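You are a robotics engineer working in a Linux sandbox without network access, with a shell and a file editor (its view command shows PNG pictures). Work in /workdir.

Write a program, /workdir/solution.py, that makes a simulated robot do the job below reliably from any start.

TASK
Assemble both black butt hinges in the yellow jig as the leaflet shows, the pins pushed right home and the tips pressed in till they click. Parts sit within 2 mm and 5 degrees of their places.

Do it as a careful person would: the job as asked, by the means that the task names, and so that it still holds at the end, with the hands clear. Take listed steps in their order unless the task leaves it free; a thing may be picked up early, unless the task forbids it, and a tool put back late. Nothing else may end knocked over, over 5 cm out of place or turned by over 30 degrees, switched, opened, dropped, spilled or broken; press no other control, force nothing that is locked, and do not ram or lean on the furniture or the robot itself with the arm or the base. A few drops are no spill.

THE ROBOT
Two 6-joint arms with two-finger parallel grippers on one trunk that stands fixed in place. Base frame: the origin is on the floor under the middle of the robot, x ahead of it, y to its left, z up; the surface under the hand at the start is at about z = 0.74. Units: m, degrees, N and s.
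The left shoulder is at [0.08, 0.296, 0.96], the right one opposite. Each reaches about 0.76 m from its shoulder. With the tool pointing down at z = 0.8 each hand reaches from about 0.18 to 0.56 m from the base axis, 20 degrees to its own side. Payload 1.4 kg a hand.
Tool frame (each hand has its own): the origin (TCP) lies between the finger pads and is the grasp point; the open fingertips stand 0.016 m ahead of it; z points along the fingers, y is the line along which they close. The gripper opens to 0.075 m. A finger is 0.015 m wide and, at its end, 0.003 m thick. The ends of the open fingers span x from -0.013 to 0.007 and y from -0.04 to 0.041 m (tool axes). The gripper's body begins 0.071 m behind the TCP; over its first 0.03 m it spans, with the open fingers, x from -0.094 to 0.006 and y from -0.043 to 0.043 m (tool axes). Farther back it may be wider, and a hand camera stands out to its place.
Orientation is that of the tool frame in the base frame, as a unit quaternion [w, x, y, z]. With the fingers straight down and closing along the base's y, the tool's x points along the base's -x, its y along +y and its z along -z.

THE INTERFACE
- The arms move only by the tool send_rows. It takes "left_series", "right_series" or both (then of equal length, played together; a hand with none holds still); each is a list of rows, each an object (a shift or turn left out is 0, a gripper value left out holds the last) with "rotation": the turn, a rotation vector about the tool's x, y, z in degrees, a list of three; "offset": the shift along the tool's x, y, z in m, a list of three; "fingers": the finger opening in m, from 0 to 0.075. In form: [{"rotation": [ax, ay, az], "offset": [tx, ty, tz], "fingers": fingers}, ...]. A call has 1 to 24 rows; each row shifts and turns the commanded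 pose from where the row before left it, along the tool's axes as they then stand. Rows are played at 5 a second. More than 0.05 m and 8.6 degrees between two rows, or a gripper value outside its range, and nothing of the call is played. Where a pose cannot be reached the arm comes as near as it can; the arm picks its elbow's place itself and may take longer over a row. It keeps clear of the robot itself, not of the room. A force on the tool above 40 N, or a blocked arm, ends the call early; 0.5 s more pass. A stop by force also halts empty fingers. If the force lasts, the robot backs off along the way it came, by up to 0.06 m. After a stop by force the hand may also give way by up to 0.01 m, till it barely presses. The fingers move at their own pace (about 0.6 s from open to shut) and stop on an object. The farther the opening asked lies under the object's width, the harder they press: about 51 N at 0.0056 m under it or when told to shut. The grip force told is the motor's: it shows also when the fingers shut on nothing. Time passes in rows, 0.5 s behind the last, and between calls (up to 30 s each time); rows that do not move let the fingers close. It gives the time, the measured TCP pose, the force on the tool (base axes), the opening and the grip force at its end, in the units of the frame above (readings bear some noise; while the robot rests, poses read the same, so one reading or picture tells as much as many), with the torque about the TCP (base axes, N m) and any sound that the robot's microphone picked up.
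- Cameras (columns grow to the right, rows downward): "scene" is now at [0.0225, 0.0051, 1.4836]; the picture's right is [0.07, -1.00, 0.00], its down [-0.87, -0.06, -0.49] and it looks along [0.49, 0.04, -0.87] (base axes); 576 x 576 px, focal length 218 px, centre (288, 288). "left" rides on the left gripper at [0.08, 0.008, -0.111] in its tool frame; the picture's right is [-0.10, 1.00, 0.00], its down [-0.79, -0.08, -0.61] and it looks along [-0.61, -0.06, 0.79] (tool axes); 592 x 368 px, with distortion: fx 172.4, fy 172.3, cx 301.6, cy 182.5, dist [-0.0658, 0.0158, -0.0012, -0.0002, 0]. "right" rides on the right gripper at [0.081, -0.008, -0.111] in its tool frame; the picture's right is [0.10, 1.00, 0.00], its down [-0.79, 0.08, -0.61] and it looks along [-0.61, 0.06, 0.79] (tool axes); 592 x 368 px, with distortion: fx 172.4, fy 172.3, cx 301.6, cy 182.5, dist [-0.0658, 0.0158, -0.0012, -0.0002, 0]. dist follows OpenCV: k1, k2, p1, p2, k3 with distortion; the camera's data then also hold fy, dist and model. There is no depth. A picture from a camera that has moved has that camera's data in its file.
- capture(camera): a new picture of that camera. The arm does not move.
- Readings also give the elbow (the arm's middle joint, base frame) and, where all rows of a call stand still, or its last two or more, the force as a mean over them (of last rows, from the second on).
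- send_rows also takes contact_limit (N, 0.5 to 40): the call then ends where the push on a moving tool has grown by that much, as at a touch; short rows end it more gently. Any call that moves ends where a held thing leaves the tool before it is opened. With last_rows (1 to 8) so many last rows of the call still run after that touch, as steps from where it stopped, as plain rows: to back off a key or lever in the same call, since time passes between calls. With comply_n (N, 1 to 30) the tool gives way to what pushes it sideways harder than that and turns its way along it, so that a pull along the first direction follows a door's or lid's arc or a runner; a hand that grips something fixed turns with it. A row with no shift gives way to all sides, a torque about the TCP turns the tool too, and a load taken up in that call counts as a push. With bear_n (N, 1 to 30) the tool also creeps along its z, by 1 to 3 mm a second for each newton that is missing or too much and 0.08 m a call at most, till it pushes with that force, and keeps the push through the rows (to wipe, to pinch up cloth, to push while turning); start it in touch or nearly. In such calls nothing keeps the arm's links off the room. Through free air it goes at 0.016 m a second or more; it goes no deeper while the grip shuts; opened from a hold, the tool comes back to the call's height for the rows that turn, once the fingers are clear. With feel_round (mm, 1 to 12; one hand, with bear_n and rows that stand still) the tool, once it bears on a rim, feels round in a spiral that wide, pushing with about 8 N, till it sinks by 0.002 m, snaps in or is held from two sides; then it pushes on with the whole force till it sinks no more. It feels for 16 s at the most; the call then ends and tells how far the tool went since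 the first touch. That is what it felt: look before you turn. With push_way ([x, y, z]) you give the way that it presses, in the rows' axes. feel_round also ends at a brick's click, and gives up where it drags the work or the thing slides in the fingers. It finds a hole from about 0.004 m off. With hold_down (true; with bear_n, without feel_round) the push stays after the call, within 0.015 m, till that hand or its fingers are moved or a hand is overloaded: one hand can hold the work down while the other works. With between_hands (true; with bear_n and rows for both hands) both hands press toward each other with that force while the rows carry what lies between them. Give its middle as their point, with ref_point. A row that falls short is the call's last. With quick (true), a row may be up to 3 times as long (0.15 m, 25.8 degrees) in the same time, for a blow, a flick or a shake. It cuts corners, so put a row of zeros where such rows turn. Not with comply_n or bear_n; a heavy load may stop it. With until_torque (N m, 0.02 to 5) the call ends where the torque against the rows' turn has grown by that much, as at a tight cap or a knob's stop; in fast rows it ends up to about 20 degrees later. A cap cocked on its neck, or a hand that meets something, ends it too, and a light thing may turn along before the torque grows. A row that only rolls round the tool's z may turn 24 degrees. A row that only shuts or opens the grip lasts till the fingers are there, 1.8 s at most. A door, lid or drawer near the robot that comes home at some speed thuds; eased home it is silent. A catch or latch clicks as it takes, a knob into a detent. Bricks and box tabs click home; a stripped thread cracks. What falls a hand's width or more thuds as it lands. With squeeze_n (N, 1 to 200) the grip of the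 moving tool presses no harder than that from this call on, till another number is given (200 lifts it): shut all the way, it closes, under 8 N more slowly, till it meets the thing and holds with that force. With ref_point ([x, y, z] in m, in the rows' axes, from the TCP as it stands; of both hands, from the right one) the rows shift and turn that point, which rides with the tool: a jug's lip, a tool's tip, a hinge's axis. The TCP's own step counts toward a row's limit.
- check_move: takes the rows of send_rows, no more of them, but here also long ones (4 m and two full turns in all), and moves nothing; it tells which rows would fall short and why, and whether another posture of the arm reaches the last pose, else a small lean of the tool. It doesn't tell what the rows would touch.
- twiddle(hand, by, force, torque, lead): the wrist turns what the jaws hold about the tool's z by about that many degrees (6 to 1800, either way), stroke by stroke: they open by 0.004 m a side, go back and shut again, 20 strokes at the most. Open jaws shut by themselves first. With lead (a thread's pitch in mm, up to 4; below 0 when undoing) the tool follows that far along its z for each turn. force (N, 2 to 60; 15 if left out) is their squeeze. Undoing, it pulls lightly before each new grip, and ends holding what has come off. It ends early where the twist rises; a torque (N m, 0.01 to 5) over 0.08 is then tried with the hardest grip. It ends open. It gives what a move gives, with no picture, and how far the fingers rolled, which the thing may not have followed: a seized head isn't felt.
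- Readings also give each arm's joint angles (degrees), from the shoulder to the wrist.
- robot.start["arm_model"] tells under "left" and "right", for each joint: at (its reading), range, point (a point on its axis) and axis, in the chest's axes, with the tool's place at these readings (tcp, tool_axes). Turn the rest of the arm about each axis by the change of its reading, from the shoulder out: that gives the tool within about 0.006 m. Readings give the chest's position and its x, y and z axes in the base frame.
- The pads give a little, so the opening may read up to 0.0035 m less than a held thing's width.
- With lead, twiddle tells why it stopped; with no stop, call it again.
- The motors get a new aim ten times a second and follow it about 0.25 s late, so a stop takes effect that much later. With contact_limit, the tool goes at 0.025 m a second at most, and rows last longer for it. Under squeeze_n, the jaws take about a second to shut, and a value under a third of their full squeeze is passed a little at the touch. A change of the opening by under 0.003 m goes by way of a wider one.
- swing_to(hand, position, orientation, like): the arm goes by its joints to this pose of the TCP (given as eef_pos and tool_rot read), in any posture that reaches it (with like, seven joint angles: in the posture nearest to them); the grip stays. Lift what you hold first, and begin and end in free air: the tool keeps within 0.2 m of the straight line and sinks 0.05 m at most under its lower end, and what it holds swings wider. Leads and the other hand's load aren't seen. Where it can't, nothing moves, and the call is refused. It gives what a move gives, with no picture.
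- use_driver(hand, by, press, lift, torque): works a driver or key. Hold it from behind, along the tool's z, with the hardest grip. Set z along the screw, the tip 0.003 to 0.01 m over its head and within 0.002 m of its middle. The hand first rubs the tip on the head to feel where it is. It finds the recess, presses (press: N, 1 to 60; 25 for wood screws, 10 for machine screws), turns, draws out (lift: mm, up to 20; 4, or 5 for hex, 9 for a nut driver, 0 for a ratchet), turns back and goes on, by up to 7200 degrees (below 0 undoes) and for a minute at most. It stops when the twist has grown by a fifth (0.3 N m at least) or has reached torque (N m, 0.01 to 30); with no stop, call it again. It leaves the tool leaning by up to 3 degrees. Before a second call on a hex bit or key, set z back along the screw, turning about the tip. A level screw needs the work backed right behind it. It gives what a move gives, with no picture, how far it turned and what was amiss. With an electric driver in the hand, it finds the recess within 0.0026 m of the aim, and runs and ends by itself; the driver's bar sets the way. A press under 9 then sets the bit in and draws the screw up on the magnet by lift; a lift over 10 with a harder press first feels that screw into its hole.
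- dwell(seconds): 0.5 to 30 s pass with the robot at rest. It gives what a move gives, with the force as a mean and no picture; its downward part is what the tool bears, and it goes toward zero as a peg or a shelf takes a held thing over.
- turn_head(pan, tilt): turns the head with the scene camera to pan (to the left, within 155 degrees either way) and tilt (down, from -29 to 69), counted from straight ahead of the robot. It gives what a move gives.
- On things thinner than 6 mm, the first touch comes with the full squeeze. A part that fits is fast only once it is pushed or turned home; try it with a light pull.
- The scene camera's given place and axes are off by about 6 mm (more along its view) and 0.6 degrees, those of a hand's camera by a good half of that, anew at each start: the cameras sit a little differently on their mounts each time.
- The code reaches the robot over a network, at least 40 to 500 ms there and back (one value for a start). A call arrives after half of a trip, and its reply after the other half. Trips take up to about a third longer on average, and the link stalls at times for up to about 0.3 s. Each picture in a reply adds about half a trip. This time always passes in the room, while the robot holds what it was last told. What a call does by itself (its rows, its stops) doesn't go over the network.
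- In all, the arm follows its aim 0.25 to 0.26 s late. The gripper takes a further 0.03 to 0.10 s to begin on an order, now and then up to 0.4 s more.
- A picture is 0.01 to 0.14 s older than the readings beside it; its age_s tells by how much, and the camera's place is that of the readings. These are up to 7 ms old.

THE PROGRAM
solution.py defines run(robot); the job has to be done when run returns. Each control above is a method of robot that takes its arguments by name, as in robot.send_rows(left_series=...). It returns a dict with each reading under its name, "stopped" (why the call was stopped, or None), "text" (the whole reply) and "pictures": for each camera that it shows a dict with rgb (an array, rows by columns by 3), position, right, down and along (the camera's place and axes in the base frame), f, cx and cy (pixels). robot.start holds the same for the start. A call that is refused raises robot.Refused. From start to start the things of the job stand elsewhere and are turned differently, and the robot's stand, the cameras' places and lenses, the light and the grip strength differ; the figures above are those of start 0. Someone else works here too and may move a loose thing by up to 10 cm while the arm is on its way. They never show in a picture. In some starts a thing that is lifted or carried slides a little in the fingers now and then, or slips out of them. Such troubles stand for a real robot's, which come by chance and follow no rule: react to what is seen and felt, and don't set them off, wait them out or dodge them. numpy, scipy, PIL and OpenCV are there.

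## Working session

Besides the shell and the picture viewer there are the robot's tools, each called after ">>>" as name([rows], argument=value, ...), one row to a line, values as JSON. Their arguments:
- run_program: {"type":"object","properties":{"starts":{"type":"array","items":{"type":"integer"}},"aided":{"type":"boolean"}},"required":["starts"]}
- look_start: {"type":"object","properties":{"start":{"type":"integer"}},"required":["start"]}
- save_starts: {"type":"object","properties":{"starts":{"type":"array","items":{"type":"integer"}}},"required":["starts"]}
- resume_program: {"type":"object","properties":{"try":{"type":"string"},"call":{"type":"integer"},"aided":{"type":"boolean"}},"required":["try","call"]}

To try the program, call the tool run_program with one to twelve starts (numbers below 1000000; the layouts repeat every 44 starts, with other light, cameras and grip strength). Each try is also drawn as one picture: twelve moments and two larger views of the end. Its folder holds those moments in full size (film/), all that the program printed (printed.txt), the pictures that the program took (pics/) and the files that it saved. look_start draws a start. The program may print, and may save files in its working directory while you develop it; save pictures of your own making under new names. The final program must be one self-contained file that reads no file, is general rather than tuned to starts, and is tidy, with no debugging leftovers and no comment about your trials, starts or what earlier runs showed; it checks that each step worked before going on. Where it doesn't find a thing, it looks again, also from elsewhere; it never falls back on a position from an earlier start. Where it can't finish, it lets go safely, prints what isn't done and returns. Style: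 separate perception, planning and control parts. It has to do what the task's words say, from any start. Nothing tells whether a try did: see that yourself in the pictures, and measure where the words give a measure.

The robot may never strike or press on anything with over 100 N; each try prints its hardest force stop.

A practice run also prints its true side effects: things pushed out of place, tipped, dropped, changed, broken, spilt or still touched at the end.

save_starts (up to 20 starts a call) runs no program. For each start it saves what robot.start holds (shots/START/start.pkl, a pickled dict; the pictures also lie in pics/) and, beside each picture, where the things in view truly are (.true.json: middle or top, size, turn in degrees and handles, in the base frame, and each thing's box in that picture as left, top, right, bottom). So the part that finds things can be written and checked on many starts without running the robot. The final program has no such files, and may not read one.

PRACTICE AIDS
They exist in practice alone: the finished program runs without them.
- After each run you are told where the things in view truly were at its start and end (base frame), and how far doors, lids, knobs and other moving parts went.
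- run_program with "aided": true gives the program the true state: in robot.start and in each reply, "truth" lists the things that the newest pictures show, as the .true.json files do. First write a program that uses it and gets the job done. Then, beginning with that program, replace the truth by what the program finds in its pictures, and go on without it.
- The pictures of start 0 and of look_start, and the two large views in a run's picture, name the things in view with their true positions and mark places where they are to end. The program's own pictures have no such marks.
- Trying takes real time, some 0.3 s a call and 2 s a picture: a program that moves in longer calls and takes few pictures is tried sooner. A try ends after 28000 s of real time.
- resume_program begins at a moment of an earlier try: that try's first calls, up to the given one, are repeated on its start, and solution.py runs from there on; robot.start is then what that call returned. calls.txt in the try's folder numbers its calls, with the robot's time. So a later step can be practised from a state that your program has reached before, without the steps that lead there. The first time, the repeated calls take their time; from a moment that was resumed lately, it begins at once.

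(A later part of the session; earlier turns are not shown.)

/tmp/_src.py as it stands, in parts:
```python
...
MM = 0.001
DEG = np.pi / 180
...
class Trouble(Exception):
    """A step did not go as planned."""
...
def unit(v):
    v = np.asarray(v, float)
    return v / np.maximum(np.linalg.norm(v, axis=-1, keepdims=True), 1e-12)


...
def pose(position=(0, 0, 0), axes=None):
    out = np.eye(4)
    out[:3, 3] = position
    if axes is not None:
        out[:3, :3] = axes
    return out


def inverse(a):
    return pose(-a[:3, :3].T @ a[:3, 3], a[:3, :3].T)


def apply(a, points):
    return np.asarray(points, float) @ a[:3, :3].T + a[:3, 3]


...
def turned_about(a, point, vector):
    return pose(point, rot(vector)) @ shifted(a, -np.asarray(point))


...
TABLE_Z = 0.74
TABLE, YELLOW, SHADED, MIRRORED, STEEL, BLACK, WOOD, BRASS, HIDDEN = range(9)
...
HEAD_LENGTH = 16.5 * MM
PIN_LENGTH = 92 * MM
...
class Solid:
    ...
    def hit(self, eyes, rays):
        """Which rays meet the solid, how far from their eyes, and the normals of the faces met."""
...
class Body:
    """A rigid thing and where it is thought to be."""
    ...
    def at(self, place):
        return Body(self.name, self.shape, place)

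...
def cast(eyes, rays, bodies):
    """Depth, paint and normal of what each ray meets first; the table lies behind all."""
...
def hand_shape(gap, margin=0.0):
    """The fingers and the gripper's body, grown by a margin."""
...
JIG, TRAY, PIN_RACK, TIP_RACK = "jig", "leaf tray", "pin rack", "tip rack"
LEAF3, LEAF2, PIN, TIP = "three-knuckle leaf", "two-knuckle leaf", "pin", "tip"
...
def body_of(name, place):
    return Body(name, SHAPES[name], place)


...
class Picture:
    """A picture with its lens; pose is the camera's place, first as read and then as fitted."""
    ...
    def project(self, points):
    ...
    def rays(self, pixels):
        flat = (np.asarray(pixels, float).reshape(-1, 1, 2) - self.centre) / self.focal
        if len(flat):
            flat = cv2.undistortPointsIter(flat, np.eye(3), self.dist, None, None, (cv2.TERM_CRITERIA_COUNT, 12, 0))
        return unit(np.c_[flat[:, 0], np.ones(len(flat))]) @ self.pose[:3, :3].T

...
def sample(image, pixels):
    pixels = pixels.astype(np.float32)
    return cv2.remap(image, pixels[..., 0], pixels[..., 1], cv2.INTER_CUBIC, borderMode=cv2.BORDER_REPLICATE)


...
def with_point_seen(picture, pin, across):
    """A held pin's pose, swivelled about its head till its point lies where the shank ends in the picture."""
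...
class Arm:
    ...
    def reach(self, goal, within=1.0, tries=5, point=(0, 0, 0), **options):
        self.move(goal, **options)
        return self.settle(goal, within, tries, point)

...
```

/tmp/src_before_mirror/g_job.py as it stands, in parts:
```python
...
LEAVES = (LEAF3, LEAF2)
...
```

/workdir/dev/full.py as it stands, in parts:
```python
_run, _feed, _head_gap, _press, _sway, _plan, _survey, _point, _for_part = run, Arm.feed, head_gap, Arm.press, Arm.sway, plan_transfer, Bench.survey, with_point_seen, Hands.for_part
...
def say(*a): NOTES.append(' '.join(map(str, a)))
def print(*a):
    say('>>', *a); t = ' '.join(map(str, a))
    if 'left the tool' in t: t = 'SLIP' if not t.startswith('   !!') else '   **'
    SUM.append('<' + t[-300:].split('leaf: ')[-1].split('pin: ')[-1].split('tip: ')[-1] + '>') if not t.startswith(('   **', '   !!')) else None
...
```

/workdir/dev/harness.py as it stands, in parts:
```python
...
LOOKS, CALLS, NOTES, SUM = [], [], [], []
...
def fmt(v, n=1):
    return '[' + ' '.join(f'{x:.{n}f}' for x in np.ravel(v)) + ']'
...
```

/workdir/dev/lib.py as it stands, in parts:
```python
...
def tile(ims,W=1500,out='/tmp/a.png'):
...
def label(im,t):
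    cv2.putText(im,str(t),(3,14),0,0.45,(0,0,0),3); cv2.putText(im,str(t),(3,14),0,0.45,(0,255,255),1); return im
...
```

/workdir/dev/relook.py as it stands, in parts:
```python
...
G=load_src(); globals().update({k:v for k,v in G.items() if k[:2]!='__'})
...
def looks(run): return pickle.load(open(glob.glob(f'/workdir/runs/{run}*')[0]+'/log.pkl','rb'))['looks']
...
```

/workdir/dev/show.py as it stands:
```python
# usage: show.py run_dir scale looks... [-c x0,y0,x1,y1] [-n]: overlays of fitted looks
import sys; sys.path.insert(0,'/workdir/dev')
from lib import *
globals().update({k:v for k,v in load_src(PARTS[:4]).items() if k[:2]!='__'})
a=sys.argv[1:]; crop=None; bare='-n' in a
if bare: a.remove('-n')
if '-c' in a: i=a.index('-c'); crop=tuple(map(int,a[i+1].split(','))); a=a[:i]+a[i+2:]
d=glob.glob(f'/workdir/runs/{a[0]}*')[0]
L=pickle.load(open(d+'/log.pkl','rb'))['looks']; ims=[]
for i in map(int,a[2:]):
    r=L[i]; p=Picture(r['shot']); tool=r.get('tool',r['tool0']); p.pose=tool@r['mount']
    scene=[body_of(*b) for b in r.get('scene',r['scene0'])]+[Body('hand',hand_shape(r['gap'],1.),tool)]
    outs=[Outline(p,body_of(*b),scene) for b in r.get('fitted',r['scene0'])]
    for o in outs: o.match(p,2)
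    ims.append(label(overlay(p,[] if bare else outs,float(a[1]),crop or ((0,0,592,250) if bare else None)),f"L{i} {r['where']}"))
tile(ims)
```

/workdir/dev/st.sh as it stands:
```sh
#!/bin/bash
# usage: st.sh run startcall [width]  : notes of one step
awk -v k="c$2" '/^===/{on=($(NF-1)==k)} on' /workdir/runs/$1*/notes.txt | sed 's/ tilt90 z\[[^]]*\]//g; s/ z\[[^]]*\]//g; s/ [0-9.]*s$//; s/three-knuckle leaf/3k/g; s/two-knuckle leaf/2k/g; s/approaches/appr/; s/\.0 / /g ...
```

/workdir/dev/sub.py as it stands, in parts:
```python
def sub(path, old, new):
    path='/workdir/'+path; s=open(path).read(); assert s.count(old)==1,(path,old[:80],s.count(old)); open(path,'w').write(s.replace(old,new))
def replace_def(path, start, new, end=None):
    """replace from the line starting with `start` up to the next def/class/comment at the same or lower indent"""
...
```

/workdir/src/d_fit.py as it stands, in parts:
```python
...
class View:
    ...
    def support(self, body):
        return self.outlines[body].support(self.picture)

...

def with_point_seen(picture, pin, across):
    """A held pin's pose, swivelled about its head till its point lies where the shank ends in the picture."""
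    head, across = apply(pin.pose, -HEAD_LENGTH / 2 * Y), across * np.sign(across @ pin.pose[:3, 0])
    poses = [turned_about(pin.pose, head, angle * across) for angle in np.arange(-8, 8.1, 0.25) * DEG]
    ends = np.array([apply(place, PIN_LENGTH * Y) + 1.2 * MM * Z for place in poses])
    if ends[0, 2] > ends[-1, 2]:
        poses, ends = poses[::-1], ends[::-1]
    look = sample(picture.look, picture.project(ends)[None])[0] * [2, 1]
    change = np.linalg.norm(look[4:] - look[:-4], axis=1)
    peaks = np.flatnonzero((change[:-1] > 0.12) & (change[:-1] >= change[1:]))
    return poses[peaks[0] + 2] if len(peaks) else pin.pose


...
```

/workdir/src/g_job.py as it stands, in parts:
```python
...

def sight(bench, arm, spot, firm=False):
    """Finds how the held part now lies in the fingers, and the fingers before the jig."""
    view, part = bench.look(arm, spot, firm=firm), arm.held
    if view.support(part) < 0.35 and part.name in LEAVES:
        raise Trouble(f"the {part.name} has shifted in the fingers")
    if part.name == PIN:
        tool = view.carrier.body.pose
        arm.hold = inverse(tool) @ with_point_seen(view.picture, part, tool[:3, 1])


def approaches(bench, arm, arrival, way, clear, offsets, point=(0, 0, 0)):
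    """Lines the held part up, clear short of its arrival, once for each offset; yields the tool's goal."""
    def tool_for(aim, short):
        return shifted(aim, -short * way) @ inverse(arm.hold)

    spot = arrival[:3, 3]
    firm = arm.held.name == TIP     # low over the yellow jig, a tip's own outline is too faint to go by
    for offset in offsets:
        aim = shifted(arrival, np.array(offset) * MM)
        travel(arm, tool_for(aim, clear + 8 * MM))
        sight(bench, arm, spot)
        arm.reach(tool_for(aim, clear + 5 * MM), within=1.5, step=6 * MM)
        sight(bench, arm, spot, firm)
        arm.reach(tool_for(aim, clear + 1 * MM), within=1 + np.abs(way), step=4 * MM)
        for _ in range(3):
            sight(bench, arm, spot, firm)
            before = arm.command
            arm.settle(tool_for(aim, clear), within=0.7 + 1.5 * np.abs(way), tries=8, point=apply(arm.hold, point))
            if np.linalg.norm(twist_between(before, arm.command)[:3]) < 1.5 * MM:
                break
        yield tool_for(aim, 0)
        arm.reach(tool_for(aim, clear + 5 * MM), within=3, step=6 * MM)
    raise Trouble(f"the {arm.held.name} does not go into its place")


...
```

```bash
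cd /workdir; cat > dev/t_point2.py <<'E'
import sys; sys.path.insert(0,'/workdir/dev')
from relook import *
runs=sorted(sum([glob.glob(f'/workdir/runs/{a}*') for a in sys.argv[1:]],[]))
for run in runs:
  L=looks(os.path.basename(run)); hold=None; out=[]
  for i,l in enumerate(L):
    if not (l['held'] and l['held'][0]==PIN and 'tool' in l and l.get('truth')): continue
    jig=dict(l['scene0'])[JIG]; tj=np.r_[np.round((jig[:2,3]-(0.45,0.03))/0.05)*0.05+(0.45,0.03),TABLE_Z]
    pin=body_of(PIN,dict(l['fitted'])[PIN])
    if l['where']=='take':
        if out: print(' '.join(out))
        hold=inverse(l['tool'])@pin.pose; out=[run[-9:],f'L{i} s{np.arcsin(abs(hold[2,1]))/DEG:.0f}:']; continue
    if l['where']!='approaches' or hold is None or len(out)>10: continue
    p=Picture(l['shot']); p.pose=l['tool']@l['mount']; pin=pin.at(l['tool']@hold)
    after=with_point_seen(p,pin,l['tool'][:3,1])
    mid=lambda P: apply(inverse(jig)@P,37.7*MM*Y)+tj
    t=min([t for t in l['truth'] if 'pin' in t['name']],key=lambda t:np.linalg.norm(t['centre']-mid(pin.pose)))
    tz=(t['centre'][2]+np.mean(t['foot_top_z']))/2
    out.append(f'{(mid(pin.pose)[2]-tz)*2200:.1f}/{(mid(after)[2]-tz)*2200:.1f}')
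  if out: print(' '.join(out))
E
python3 dev/t_point2.py 020 023 025
```

```text
20_start0 L24 s25: 0.7/-0.2 1.2/1.7 1.0/1.4
20_start0 L63 s25:
20_start0 L68 s25: 0.0/0.0 0.8/2.1 -0.4/0.9 0.0/1.3 0.0/5.3 -0.4/1.8 -0.4/0.9 0.1/2.7 0.3/1.6
0_start39 L108 s0: -1.5/-5.9 -2.4/-6.8 -2.9/-7.3 -3.3/-7.8 -2.5/-6.9 -3.3/-7.7 -3.5/-7.9 -2.7/-7.1 -2.2/-6.6
3_start25 L27 s15: 0.8/0.8 1.3/1.7 2.1/2.9 2.7/3.1
3_start25 L68 s15: -0.2/1.5 -0.5/1.3 -1.3/0.4
_start104 L22 s20: -0.7/1.0 1.0/2.7 0.4/2.1 0.2/1.9 1.2/2.9
_start104 L62 s20: -0.5/0.8 1.5/2.8 0.8/2.6 2.1/3.9
_start110 L32 s30: 0.8/4.3 -1.6/-0.7 -1.7/0.0 -1.1/-0.2 -1.7/-0.8 0.7/5.9 -2.5/-0.7 -1.8/0.4 -1.5/-1.1
_start110 L80 s30:
_start110 L85 s30: -4.2/2.0 -5.8/-4.9 -3.7/-2.4
5_start17 L41 s5: 3.0/4.2 3.3/4.6 2.9/4.2 2.3/3.5 2.7/4.0 2.1/3.4 3.2/4.4 1.3/3.8 1.7/4.2
5_start17 L100 s10: -2.6/-1.7 0.3/1.2 -0.2/0.7 0.9/1.8
5_start37 L25 s30: 1.5/9.0 1.7/3.0 0.6/1.5 2.5/3.8 2.3/4.1 2.1/3.0 1.5/2.8 1.5/2.8 2.5/3.4
5_start37 L74 s30: 1.6/1.6 3.1/4.4 0.9/1.8
5_start39 L31 s0: -2.7/-8.0 -0.7/-6.0 -2.9/-8.1 -2.3/-7.6 -2.7/-8.0 -1.4/-6.7 -3.0/-8.3 -1.6/-6.9 -2.1/-7.4
5_start39 L88 s5: -1.9/-1.0 -2.4/-1.1 -2.5/-1.2
25_start9 L27 s35: -0.4/-0.4 -4.7/-4.0 0.5/1.2 -0.3/1.8 1.4/10.3 -2.2/-0.7 -4.6/-2.8
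25_start9 L50 s35: -1.2/-1.2 0.6/1.7 -1.5/-0.1 -0.7/0.4
25_start9 L94 s30: 0.6/1.9 0.6/2.7 0.7/2.5 0.5/2.3
```

```bash
cd /workdir; python3 - <<'E'
import sys; sys.path.insert(0,'dev')
from sub import *
replace_def('src/d_fit.py','def with_point_seen(','''
def with_point_seen(view, pin):
    """A held pin's pose, swivelled about its head if the shank clearly ends elsewhere in the picture."""
    picture, hand = view.picture, view.carrier.body
    head, across = apply(pin.pose, -HEAD_LENGTH / 2 * Y), hand.pose[:3, 1] * np.sign(hand.pose[:3, 1] @ pin.pose[:3, 0])
    angles = np.arange(-8, 8.1, 0.25) * DEG
    poses = [turned_about(pin.pose, head, angle * across) for angle in angles]
    ends = np.array([apply(place, PIN_LENGTH * Y) + 2.4 * MM * Z for place in poses])
    hidden = cast(picture.pose[:3, 3], unit(ends - picture.pose[:3, 3]), [hand])[1] == HIDDEN
    look = sample(picture.look, picture.project(ends)[None])[0] * [2, 1]
    change = np.linalg.norm(look[4:] - look[:-4], axis=1)
    peaks = 2 + np.flatnonzero((change[:-1] > 0.12) & (change[:-1] >= change[1:]) & ~hidden[4:-1])
    return poses[peaks[0]] if len(peaks) and abs(angles[peaks[0]]) > 1.2 * DEG else pin.pose
''')
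replace_def('src/g_job.py','def sight(','''
def sight(bench, arm, spot, low):
    """Finds how the held part now lies in the fingers, and the fingers before the jig.

    Low over the yellow jig a tip's own outline is too faint to go by, while a pin's point
    stands out against the hinge.
    """
    part = arm.held
    view = bench.look(arm, spot, firm=low and part.name == TIP)
    if view.support(part) < 0.35 and part.name in LEAVES:
        raise Trouble(f"the {part.name} has shifted in the fingers")
    if low and part.name == PIN:
        arm.hold = inverse(view.carrier.body.pose) @ with_point_seen(view, part)
''')
p='src/g_job.py'
sub(p,'''    firm = arm.held.name == TIP     # low over the yellow jig, a tip's own outline is too faint to go by
''','')
sub(p,'''        sight(bench, arm, spot)
''','''        sight(bench, arm, spot, low=False)
''')
sub(p,'''        sight(bench, arm, spot, firm)
        arm.reach(''','''        sight(bench, arm, spot, low=True)
        arm.reach(''')
sub(p,'''            sight(bench, arm, spot, firm)
''','''            sight(bench, arm, spot, low=True)
''')
sub('dev/full.py','''def with_point_seen(picture, pin, across):
    p = _point(picture, pin, across); say('   point', fmt((apply(p, PIN_LENGTH * Y) - apply(pin.pose, PIN_LENGTH * Y)) * 1000)); return p''','''def with_point_seen(view, pin):
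    p = _point(view, pin); d = (apply(p, PIN_LENGTH * Y) - apply(pin.pose, PIN_LENGTH * Y)) * 1000
    if d.any(): say('   point', fmt(d)); SUM.append(f'pt{d[2]:.0f}')
    return p''')
E
dev/st.sh 025_start17 5 250 | tail -14;  dev/st.sh 025_start17 69 250; dev/st.sh 025_start17 87 250
```

```text
L3 c14 take l S[-0.7 0.4 -0.1 0.2 -0.1 0] sup 0.89/250 0.79/72 moved[-0.4 -0.7 0 0 0 -0.1] TRUE[31 233 24] err[-1.1 0 0.5]
L4 c16 take l S[0.2 0.6 -0.2 0 -0.2 0] sup 0.79/237 0.80/73 moved[-0.3 -0.5 0 0 0 0] TRUE[31 233 24] err[-1.4 -0.5 0.5]
L5 c28 take l S[-0.5 1.5 -1 0 0.2 0.3] sup 0.98/204 0.87/65 slid[0.3 -0.1 -0.6 0.2 0.9 0.2] TRUE[31 233 59] err[-0.8 -0.3 0.1]
L6 c31 appr l S[-5.5 4 -5.3 0.1 0.2 -0.6] sup 0.81/946 0.96/67 slid[0 -0.1 0 0.2 0.1 0] injig[-4.8 4.7 24.5 0.7 0.4 -0.6] TRUE[70 6 55] err[-0.2 -1.5 -0.1] tilt89
L7 c37 appr l S[-1.6 0.8 -2.4 0.1 0.2 -0.2] sup 0.84/902 0.96/66 slid[-0.1 0.1 0 0 0 0] injig[-2.4 1.2 17.6 0.2 0.3 0] TRUE[72 2 48] err[0.2 -0.8 0]
L8 c39 appr l S[-0.3 0.3 0.3 0 0 0.1] sup 0.83/904 0.96/68 slid[0 0.1 0 0 0 -0.1] injig[-1 0.1 18.2 -0.1 0 0] TRUE[74 1 49] err[-0.4 -0.9 -0.3]
L9 c42 appr l S[-0.6 0 -0.4 0.1 -0.1 0] sup 0.83/890 0.96/66 slid[0 0.1 0.1 0 0.1 0] injig[-1.6 0.6 14.6 0 0.2 -0.1] TRUE[73 1 45] err[0 -0.5 0.1]
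L10 c45 appr l S[-0.2 0.6 0.4 0 0 0] sup 0.83/893 0.96/67 slid[0 0 0 0 0.1 0] injig[-0.2 0.2 15.2 0.2 0.1 0.1] TRUE[74 1 46] err[0.4 -0.8 -0.3]
   feed False c45-54 short 1.7 till 0.5 miss [1.2 -0.7 1.7 -0.1 -0.4 0.1] F [-6 4.5 3.6] lead [2 -4 -3 -1 -1 0]
L11 c63 check_leaves l S[-0.6 1.1 -2.1 -0.1 -0.1 -0.5] sup 0.69/924
   holes thr [-3 -0.3] [-3.4 -0.2] [-2.7 -0.2] [2.2 -0.5]
L12 c66 check_leaves l S[0.6 0.9 0.1 -0.1 0.1 0] sup 0.70/847
   holes thr [-3.2 -0.3] [-3.5 -0.3] [-3.1 -0.3] [3.4 0.1]
>> far hinge, 3k: the 3k does not lie flat in its nest
=== 3k c69 t=83.7
L13 c72 survey l S[-2.7 -2 -0.6 -0.3 0 -0.3] sup 0.70/879
L14 c74 survey l S[1.4 0 -1.4 0.1 0 -0.2] sup 0.73/898
   see 3k [611.7 -114.2 767.2] yaw -1.9 tilt 0 False  TRUE[71 0 30] err[-0.5 0 0.5]
   plan (s35 l44>44) [1] grip [-7.6 5.1 7.9] strain 0.9 1.3
L15 c77 take l S[-2.1 -1 1.7 0.1 -0.2 -0.1] sup 0.73/864 0.79/64 moved[0.1 0 0 0 0 0] injig[-3.9 0.6 0 0 0 -2.1] TRUE[71 0 30] err[-0.3 -0.1 0.5]
L16 c80 take l S[0 -0.1 -0.4 0.4 0 0] sup 0.81/800 0.79/39 moved[0.1 0.2 0 0 0 -0.1] injig[-3.8 0.8 0 0 0 -2.2] TRUE[71 0 30] err[-0.2 0.1 0.5]
L17 c83 take l S[-0.4 -0.4 -0.9 1.4 0 0] sup 0.78/781 0.27/48 moved[-0.8 0 0 0 0 -0.6] injig[-4.5 0.8 0 0 0 -2.8] TRUE[71 0 30] err[-1 -0.1 0.5]
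>> far hinge, 3k: the 3k is not where it was
=== 3k c87 t=109.9
L18 c91 survey l S[1.5 1 -0.1 0 0 0.1] sup 0.70/847
L19 c93 survey l S[-0.2 0.2 -0.2 0.1 -0.1 0] sup 0.73/889
   see 3k [611.5 -114.1 767.2] yaw -1.7 tilt 0 False  TRUE[71 0 31] err[-0.6 0 -0.5]
   plan (s35 l44>44) [1] grip [-7.6 5.1 7.9] strain 0.9 1.3
L20 c96 take l S[-0.4 -1.1 0.7 -0.3 0 -0.1] sup 0.76/899 0.90/62 moved[0.1 -0.2 0 0 0 -0.2] injig[-4.1 0.5 0 0 0 -2.1] TRUE[71 0 31] err[-0.5 -0.2 -0.5]
L21 c99 take l S[-0.2 -0.1 -0.1 0 -0.1 0.1] sup 0.79/816 0.79/45 moved[-0.1 0.2 0 0 0 0] injig[-4.1 0.7 0 0 0 -2.1] TRUE[71 0 31] err[-0.6 0 -0.5]
L22 c103 take l S[-0.2 0.9 -2 1.5 0 -0.1] sup 0.77/765 0.40/41 moved[-0.1 -0.5 0 0 0 0.1] injig[-4.3 0.2 0 0 0 -2] TRUE[71 0 31] err[-0.7 -0.5 -0.5]
L23 c115 take l S[-0.4 2.1 -1.6 -1.3 0.3 -0.1] sup 0.83/934 0.93/62 slid[0.1 -1.3 -0.2 1.7 0.6 0.7] injig[-4.8 1.4 29.3 0.7 1.1 -1] TRUE[70 2 60] err[-0.2 -0.9 -0.6] tilt89
L24 c117 appr l S[0.8 0.8 1.2 -0.8 -0.1 0.1] sup 0.84/955 0.90/61 slid[0.1 -0.3 -0.2 0 -0.1 -0.1] injig[-2 -1.2 32.8 -0.7 0.2 -0.5] TRUE[73 0 64] err[-0.4 -1.4 -0.8] tilt91
L25 c120 appr l S[-1.2 -1.2 -0.2 -0.8 -0.1 -0.2] sup 0.81/914 0.92/60 slid[0.2 -0.2 -0.2 -0.1 -0.1 0] injig[-0.9 -0.2 20.6 -0.7 -0.2 -0.1] TRUE[74 1 52] err[-0.3 -1.2 -0.8] tilt91
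L26 c123 appr l S[-0.1 0 0.4 -0.4 -0.2 -0.3] sup 0.83/871 0.94/61 slid[-0.2 0.3 0.2 0 0 0.1] injig[-1.6 0.7 15.1 -0.3 0.1 0.1] TRUE[73 2 46] err[0 -1.3 -0.4]
   feed True c124-130 short 0.3 till 0.5 miss [0.6 -0.9 0.3 -0.2 -0.4 0] F [-1.6 1.1 1.7] lead [6 -3 10 -1 -2 0]
L27 c138 check_leaves l S[0.7 0.6 0.2 0 0 0.2] sup 0.68/948
   holes thr [0.3 -0.2] [0.2 0] [0.4 0] -
```

```bash
cd /workdir; grep "===" runs/025_start9/notes.txt | tr '\n' ' '; echo; for c in $(grep "=== pin" runs/025_start9/notes.txt | head -6 | awk '{print substr($3,2)}'); do dev/st.sh 025_start9 $c 230; done
```

```text
=== three-knuckle leaf c5 t=3.7 === two-knuckle leaf c47 t=62.9 === pin c95 t=125.8 === pin c105 t=152.2 === pin c180 t=249.5 === pin c192 t=272.2 === pin c201 t=291.6 === pin c273 t=387.6 === tip c302 t=427.8 === three-knuckle leaf c355 t=496.8 === two-knuckle leaf c395 t=551.9 === pin c444 t=617.4 === tip c525 t=722.6 === tip c570 t=784.0 === tip c573 t=789.0 === pin c575 t=792.4 === pin c578 t=803.1 
=== pin c95 t=125.8
L18 c98 survey r S[5.9 -3.3 2.2 0.2 -2.5 0.1] sup 0.71/147
L19 c100 survey r S[3.4 -0.1 -2.3 0.3 1 0] sup 0.61/101
   see pin [539.2 -271.2 764.3] yaw 0 tilt 0 True  TRUE[-19 -332 24] err[-1.6 -0.7 0.3]
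   see pin [597.7 -273.4 753.1] yaw -2.7 tilt 3 False  TRUE[29 -332 24] err[9.8 -2.7 -11.8]
   plan (s30 l12>32) [-1] grip [-2.6 -11.7 12] strain 0 0.0
L20 c102 take r S[-0.7 4.9 -2.9 0.6 0.2 -0.2] sup 0.76/104 0.21/29 moved[-7 -0.1 -0.3 -0.8 0.1 1.4] TRUE[29 -332 24] err[1.8 -2.8 -12.6]
>> far hinge, pin: the pin is not where it was
=== pin c105 t=152.2
L21 c107 survey r S[1 0 0 -0.2 0.3 0.1] sup 0.90/142
L22 c109 survey r S[-0.5 -0.3 -0.3 0.1 -0.1 0.1] sup 0.59/111
   see pin [539.4 -270.8 764.1] yaw -0.3 tilt 0 True  TRUE[-19 -332 24] err[-1.3 -0.3 0.1]
L23 c111 survey r S[-2.2 -1.9 0.6 0.2 -1.1 0] sup 0.81/148
   see pin [539.3 -271.2 764.3] yaw 0 tilt 0 True  TRUE[-19 -332 24] err[-1.5 -0.7 0.3]
   see pin [588.3 -271.8 764.3] yaw -1 tilt 0 True  TRUE[29 -332 24] err[-0.2 -1.1 0.3]
   plan (s35 l4>36) [-1] grip [-0.5 -13.5 7.5] strain 0 0.0
L24 c113 take r S[2.2 -1.8 2.9 -0.5 0.2 0.4] sup 0.87/99 0.84/34 moved[0.6 -0.1 0 0 0 -0.1] TRUE[-19 -332 24] err[-0.8 -0.8 0.3]
L25 c116 take r S[0.9 0 1.5 0 -0.4 -0.2] sup 0.70/87 0.75/27 moved[0 -0.5 0 0 0 -0.3] TRUE[-19 -332 24] err[-0.6 -1.3 0.3]
L26 c119 take r S[0.2 -2.8 0.7 -0.1 -0.1 -0.5] sup 0.87/79 0.65/28 moved[0.2 -0.8 0 0 0 -0.1] TRUE[-19 -332 24] err[-0.3 -2.1 0.3]
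L27 c124 take r S[0.7 -0.5 0.3 -0.3 0.2 0.2] sup 0.85/98 0.77/18 slid[-0.1 0.3 0.4 0 0 0.3] TRUE[-20 -332 59] err[-0.7 -1.6 0.3]
L28 c126 appr r S[1.6 -1 -0.4 -0.8 -0.1 -0.8] sup 0.58/215 0.63/18 slid[-0.1 0.4 0.2 0.1 0 -0.2] injig[1.2 -154.8 36.1 -1 -31.8 -0.5] TRUE[58 -117 66] err[-1.4 0.2 0]
   point [0 0 0]
L29 c128 appr r S[2 3 -4.4 2.3 -0.4 -1.3] sup 0.47/58 0.62/18 slid[-0.1 -1.1 0.1 0 0 0] injig[2.8 -148.3 -3.3 1.4 -32.6 -2.3] TRUE[57 -114 30] err[1.9 3.7 -1.5]
   point [-0.5 0 0.7]
L30 c130 appr r S[0.8 -0.3 0.1 0.5 -0.1 -0.3] sup 0.40/69 0.59/17 slid[0 -0.1 0.1 0.1 0 -0.1] injig[0.1 -146.5 0 0.7 -32 -0.6] TRUE[55 -108 30] err[0.4 -0.5 1.1]
   point [0.3 0 -0.4]
L31 c132 appr r S[0.1 -0.2 -0.6 0.3 -0.2 -0.2] sup 0.38/71 0.59/17 slid[0 -0.1 0 0 0 0.1] injig[-0.3 -143.3 -0.4 0.5 -32.2 -0.5] TRUE[54 -105 30] err[0.9 -0.3 0.5]
   point [-1.3 0 1.8]
   feed False c134-138 short 90.6 till 83 miss [1.2 -90.6 -0.6 -0.5 0.3 -1] F [0.4 -3.2 0.6] lead [-2 16 1 1 -1 2]
L32 c145 appr r S[-2.1 1.3 0.7 -0.6 -0.1 0] sup 0.60/211 0.64/17 slid[0.5 3 -0.9 -0.1 0 0.1] injig[-3.8 -146.4 33.2 -0.8 -31.9 0.2] TRUE[53 -110 62] err[-1.8 1.6 1.2] tilt89
   point [-7.1 -0.6 9.9]
L33 c148 appr r S[3 3.2 -1.1 -0.2 0.1 -0.2] sup 0.49/37 0.56/19 slid[0.2 0.4 -0.1 0.1 0 -0.2] injig[3.8 -146 -0.6 -0.1 -31.9 -0.3] TRUE[60 -115 26] err[-1 7 3.9] tilt83
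   point [7.4 -0.9 -10.3]
L34 c151 appr r S[-0.6 4.2 -3.7 1.9 -0.3 -0.8] sup 0.45/67 0.53/19 slid[-0.1 -1 0 -0.1 0 0.1] injig[-0.6 -141.5 -2.3 1.5 -32.3 -1.4] TRUE[54 -108 31] err[1 4.5 -1.6] tilt89
   point [-0.3 0 0.4]
>> far hinge, pin: the jig is not where the right camera should see it
L36 c159 put_down r S[0.9 0.4 0.7 -0.3 0.1 0.3] sup 0.83/101 0.76/19 slid[-0.1 0 0 0 0 0.2] TRUE[-18 -332 64] err[-0.8 0 0.8] tilt89
L37 c168 put_down r S[-0.1 0.4 0.1 -0.1 0.3 0.3] sup 0.86/99 0.75/19 slid[0 0.1 0 0 0 0.1] TRUE[-19 -333 60] err[-0.2 -0.3 1.3] tilt89
   feed True c171-176 short 0.4 till 0.5 miss [-0.5 0.7 0.4 0.4 0 0] F [1 -2 2.1] lead [0 0 -7 0 0 0]
=== pin c180 t=249.5
L38 c184 survey r S[-0.1 0.5 -0.1 -0.1 -0.3 0.1] sup 0.78/141
L39 c186 survey r S[0.3 0 0.1 0 0.3 0] sup 0.69/101
   see pin [539.1 -271.3 764.3] yaw 0 tilt 0 True  TRUE[-19 -333 24] err[-1.7 0.2 0.3]
   see pin [598.3 -274.1 753.1] yaw -3.5 tilt 2.8 False  TRUE[29 -332 24] err[10.7 -3.4 -11.7]
   plan (s30 l12>32) [-1] grip [-2.6 -11.7 12] strain 0 0.0
L40 c189 take r S[-0.3 1.3 0.1 0.1 0.2 0] sup 0.79/100 0.23/29 moved[-6.7 0.3 0.3 -1.2 0.1 1.2] TRUE[29 -332 24] err[3.1 -3.1 -12.2]
>> far hinge, pin: the pin is not where it was
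=== pin c192 t=272.2
L41 c194 survey r S[0.7 0.5 0.3 0 0.4 0.1] sup 0.89/140
L42 c196 survey r S[0 0.4 -1 0.1 -0.2 0.1] sup 0.52/112
   see pin [539.1 -270.9 764.3] yaw -0.1 tilt 0 True  TRUE[-19 -333 24] err[-1.7 0.6 0.3]
   see pin [596.6 -272.8 754] yaw -1.4 tilt 0.9 False  TRUE[29 -332 24] err[8.3 -2 -10.3]
   plan (s30 l12>32) [-1] grip [-2.6 -11.7 12] strain 0 0.0
L43 c198 take r S[-0.9 1.5 -1.3 0.3 0.1 0] sup 0.80/102 0.30/28 moved[-6.9 -0.3 0 0 0 3.2] TRUE[29 -332 24] err[-0.8 -2.4 -10.3]
>> far hinge, pin: the pin is not where it was
=== pin c201 t=291.6
L44 c204 survey r S[0.2 0.1 -0.8 0 0.3 0] sup 0.86/147
L45 c206 survey r S[-0.4 0 -0.4 0.1 0 0.1] sup 0.50/111
   see pin [539.2 -271 764.3] yaw -0.4 tilt 0 True  TRUE[-19 -333 24] err[-1.4 0.5 0.3]
L46 c208 survey r S[-1.2 -0.8 0.2 0 -1.1 0] sup 0.76/145
   see pin [539.1 -271.1 764.3] yaw 0.1 tilt 0 True  TRUE[-19 -333 24] err[-1.7 0.4 0.3]
   see pin [588.4 -271.9 764.3] yaw -0.9 tilt 0 True  TRUE[29 -332 24] err[-0.1 -1.2 0.3]
   plan (s35 l4>36) [-1] grip [-0.5 -13.5 7.5] strain 0 0.0
L47 c210 take r S[0.4 0.8 0.5 -0.1 0 0.3] sup 0.86/98 0.82/34 moved[0.9 -0.4 0 0 0 -0.2] TRUE[-19 -333 24] err[-0.6 0 0.3]
L48 c213 take r S[-0.2 -0.1 0 0 -0.1 -0.3] sup 0.71/84 0.75/27 moved[-0.2 -0.4 0 0 0 -0.2] TRUE[-19 -333 24] err[-0.6 -0.4 0.3]
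L49 c215 take r S[0.5 -2.5 0.8 -0.1 -0.3 -0.6] sup 0.75/78 0.66/27 moved[0 -0.9 0 0 0 -0.2] TRUE[-19 -333 24] err[-0.5 -1.3 0.3]
L50 c220 take r S[0.1 0 -0.5 -0.1 0.1 0.2] sup 0.85/95 0.53/17 slid[0 0.1 0.5 0 0 -0.1] TRUE[-20 -332 57] err[-1 -2 0.3]
L51 c224 appr r S[-0.1 -0.7 -0.1 -0.2 0 -0.2] sup 0.53/213 0.55/15 slid[-0.2 0.4 0.4 0.1 0 -0.1] injig[-2.7 -153.1 32.8 -0.3 -31.4 -0.4] TRUE[54 -116 63] err[-1.4 0.9 0.1]
   point [0 0 0]
L52 c229 appr r S[0.2 -0.1 -0.4 0.1 -0.1 -0.1] sup 0.35/66 0.67/16 slid[0 -0.2 0 0 0 0.1] injig[-0.1 -147.9 -0.7 0.1 -31.9 0] TRUE[54 -110 29] err[0.8 0.1 0.9]
   point [-0.5 0 0.7]
L53 c232 appr r S[0.9 -0.3 -0.7 0.9 -0.3 -0.7] sup 0.38/72 0.59/17 slid[-0.1 -0.5 0.1 0 0 0] injig[1.1 -145 -0.1 1 -32.3 -0.9] TRUE[56 -107 31] err[0.5 0 0.2]
   point [0 0 0]
L54 c235 appr r S[-0.1 0.3 -1.3 0.6 0 -0.3] sup 0.36/69 0.66/16 slid[-0.1 -0.5 0.2 0 0 0] injig[-0.6 -144 -1.1 0.5 -32.2 -0.5] TRUE[54 -106 29] err[0.7 0 0.8] tilt89
   point [0.3 0 -0.4]
   feed True c235-238 short 80.6 till 83 miss [-1 -80.6 1.4 0 0 0] F [1.2 0.7 -0.7] lead [0 1 -3 0 0 0]
   feed True c238-243 short 51.4 till 52 miss [0 -51.4 1.1 0.2 0 0.1] F [-1 -1.4 0.1] lead [0 4 -5 0 0 0]
L55 c248 grip_anew r S[-0.8 -1.2 1.3 -1.4 0.4 0.7] sup 0.60/175 0.29/22 moved[0 -1.3 0 0 0 0] injig[-0.4 -102.7 0 0 -32 0] TRUE[55 -64 30] err[-0.4 -0.7 0.5] tilt91
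   feed True c251-264 short 3.4 till 4 miss [-1.5 -3.4 3 -0.5 0.6 -0.1] F [-11.8 -7.8 10.8] lead [6 15 -11 2 -4 1]
   press True [-2.1 -0.7 3.3]F[-12 -10 10] [-2.2 5.5 3.3]F[-12 -13 10] [-2.6 7 4]F[-14 -18 10] [-1.2 2.4 2.9]F[-10 -6 9]
>> far hinge, pin: the right arm fell short of a pose
=== pin c273 t=387.6
L56 c277 measure_head r S[4.2 -2.5 -2.7 -0.3 -0.1 0.3] sup 0.59/724
   gap 1.00
L57 c281 push_home r S[1.2 0.9 -2.9 0.5 -0.3 0] sup 0.63/503
   feed False c283-290 short -1.8 till -3 miss [-0.2 1.8 -0.2 -0.5 0.2 -0.7] F [-2.4 -2.4 0.9] lead [-7 1 9 1 -1 1]
   press True [-0.4 3.1 0.3]F[-4 -6 2] [-0.6 5 0.6]F[-2 -9 3] [-0.9 6.2 0.7]F[-4 -12 2] [0.3 1.6 -0.3]F[0 -1 2]
L58 c302 measure_head r S[-0.2 -0.4 -1.6 -0.2 0.1 0] sup 0.54/807
   gap 0.28
```

```bash
cd /workdir; python3 dev/show.py 025_start9 2.5 18 19 30 52 -c 170,0,450,190
```

```text
(no output)
```

View /tmp/a.png

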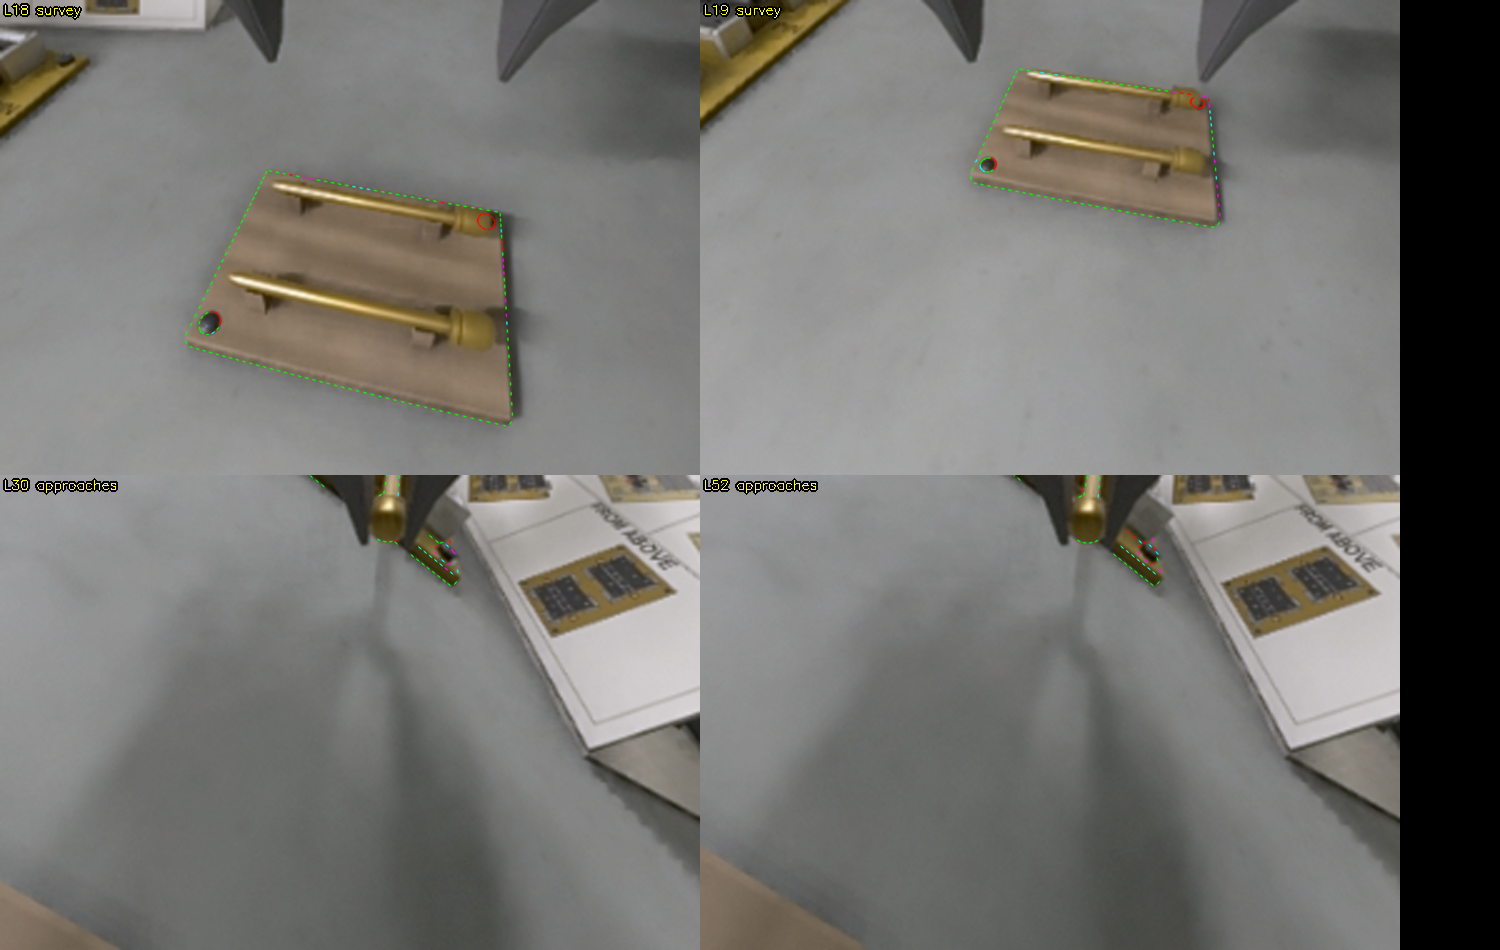

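```bash
cd /workdir; python3 dev/show.py 025_start9 4 52 29 -c 220,130,410,300
```

```text
(no output)
```

View /tmp/a.png

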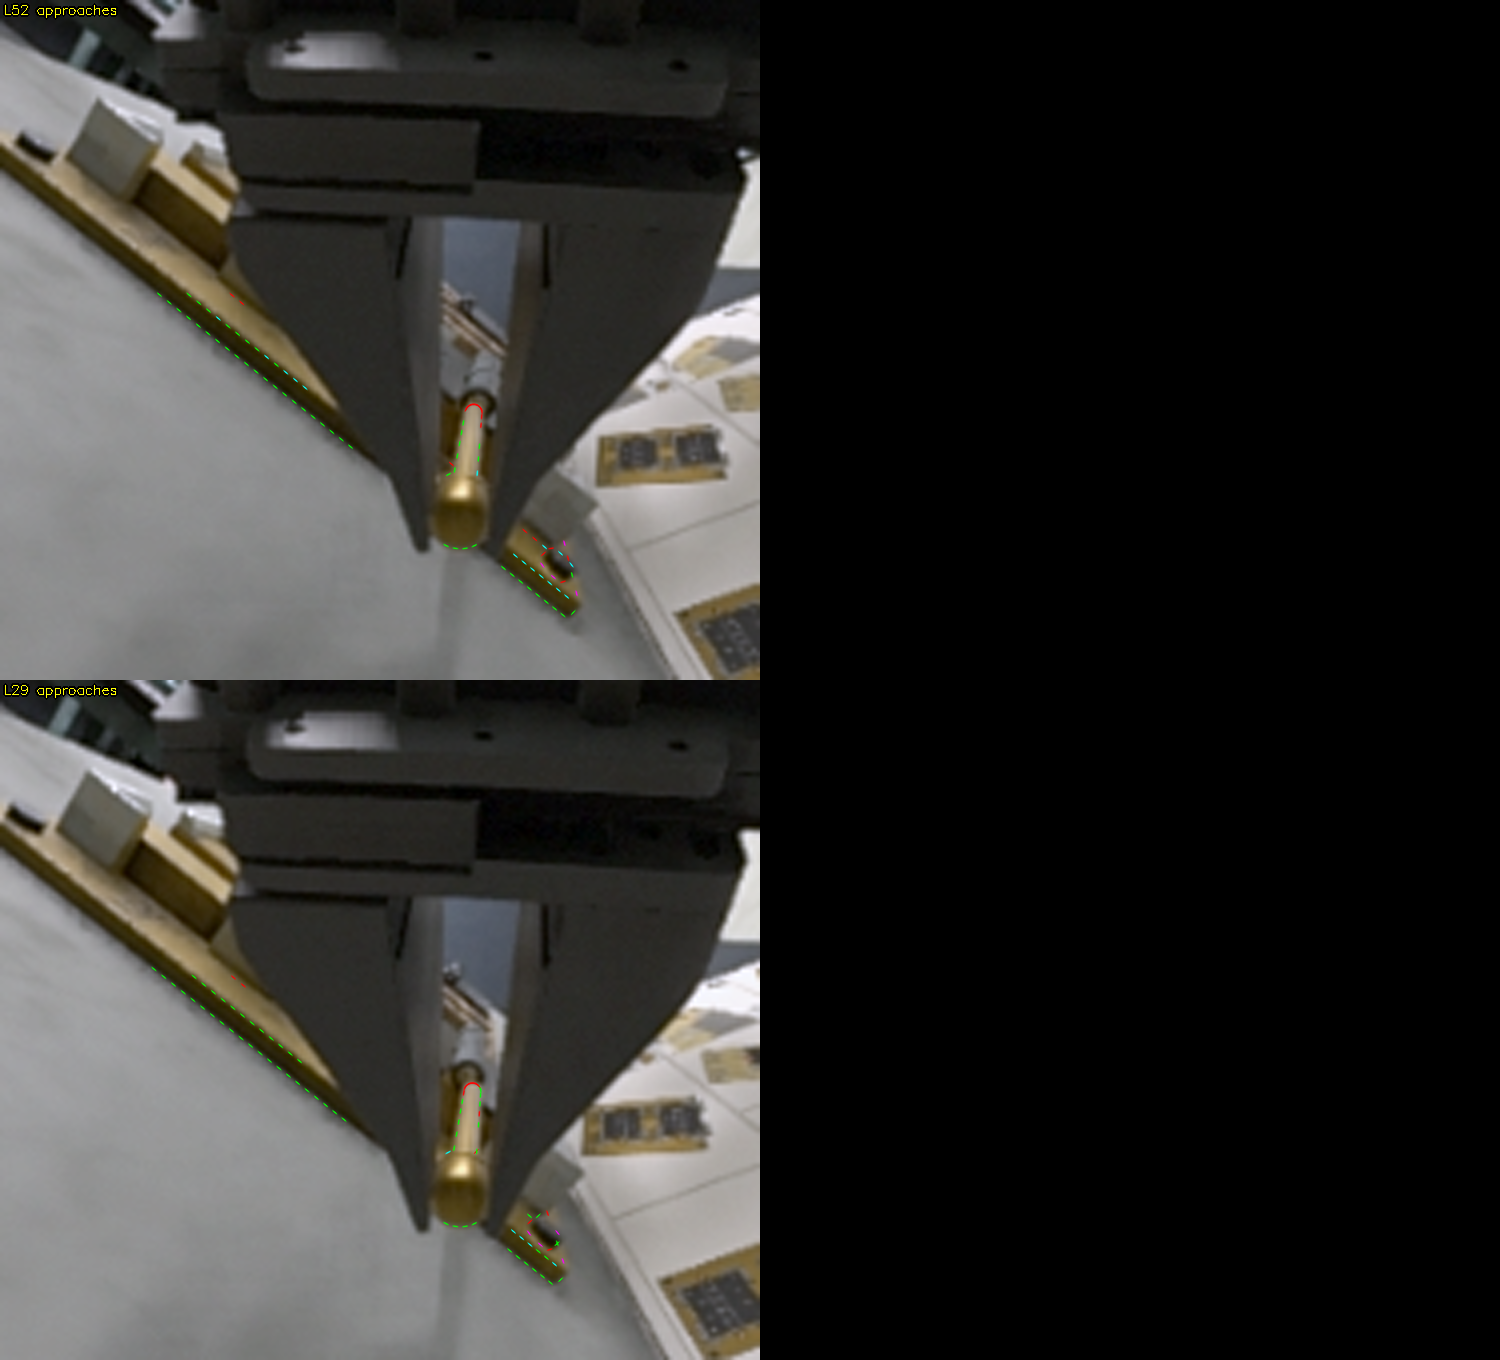

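```bash
cd /workdir; cat > dev/t_hand.py <<'E'
import sys; sys.path.insert(0,'/workdir/dev')
from relook import *
ims=[]
for a in sys.argv[1:]:
    run,i=a.split(':'); l=looks(run)[int(i)]; p=Picture(l['shot']); p.pose=l['mount']
    hand=Body('hand',hand_shape(l['gap'],1.),pose())
    r,c=np.indices(p.rgb.shape[:2]); m=(cast(p.pose[:3,3],p.rays(np.c_[c.ravel(),r.ravel()]),[hand])[1]==HIDDEN).reshape(r.shape)
    TZ=G['TABLE_Z']; G['TABLE_Z']=-10; 
    m=np.zeros(r.size,bool); rays=p.rays(np.c_[c.ravel(),r.ravel()])
    for s in hand.shape: m[s.hit(p.pose[None,:3,3],rays)[0]]=True
    m=m.reshape(r.shape)
    im=(255*(p.rgb.clip(0,255)/255)**0.5).astype(np.uint8)[:,:,::-1].copy()
    im[cv2.morphologyEx(m.astype(np.uint8),cv2.MORPH_GRADIENT,np.ones((2,2),np.uint8))>0]=(0,0,255)
    ims.append(label(cv2.resize(im[120:,130:480][::-1,::-1],None,fx=2,fy=2),f"{a} gap {l['gap']*1000:.0f}"))
tile(ims,1400)
E
python3 dev/t_hand.py 025_start9:52 025_start9:18 025_start9:47 025_start9:5
```

```text
(no output)
```

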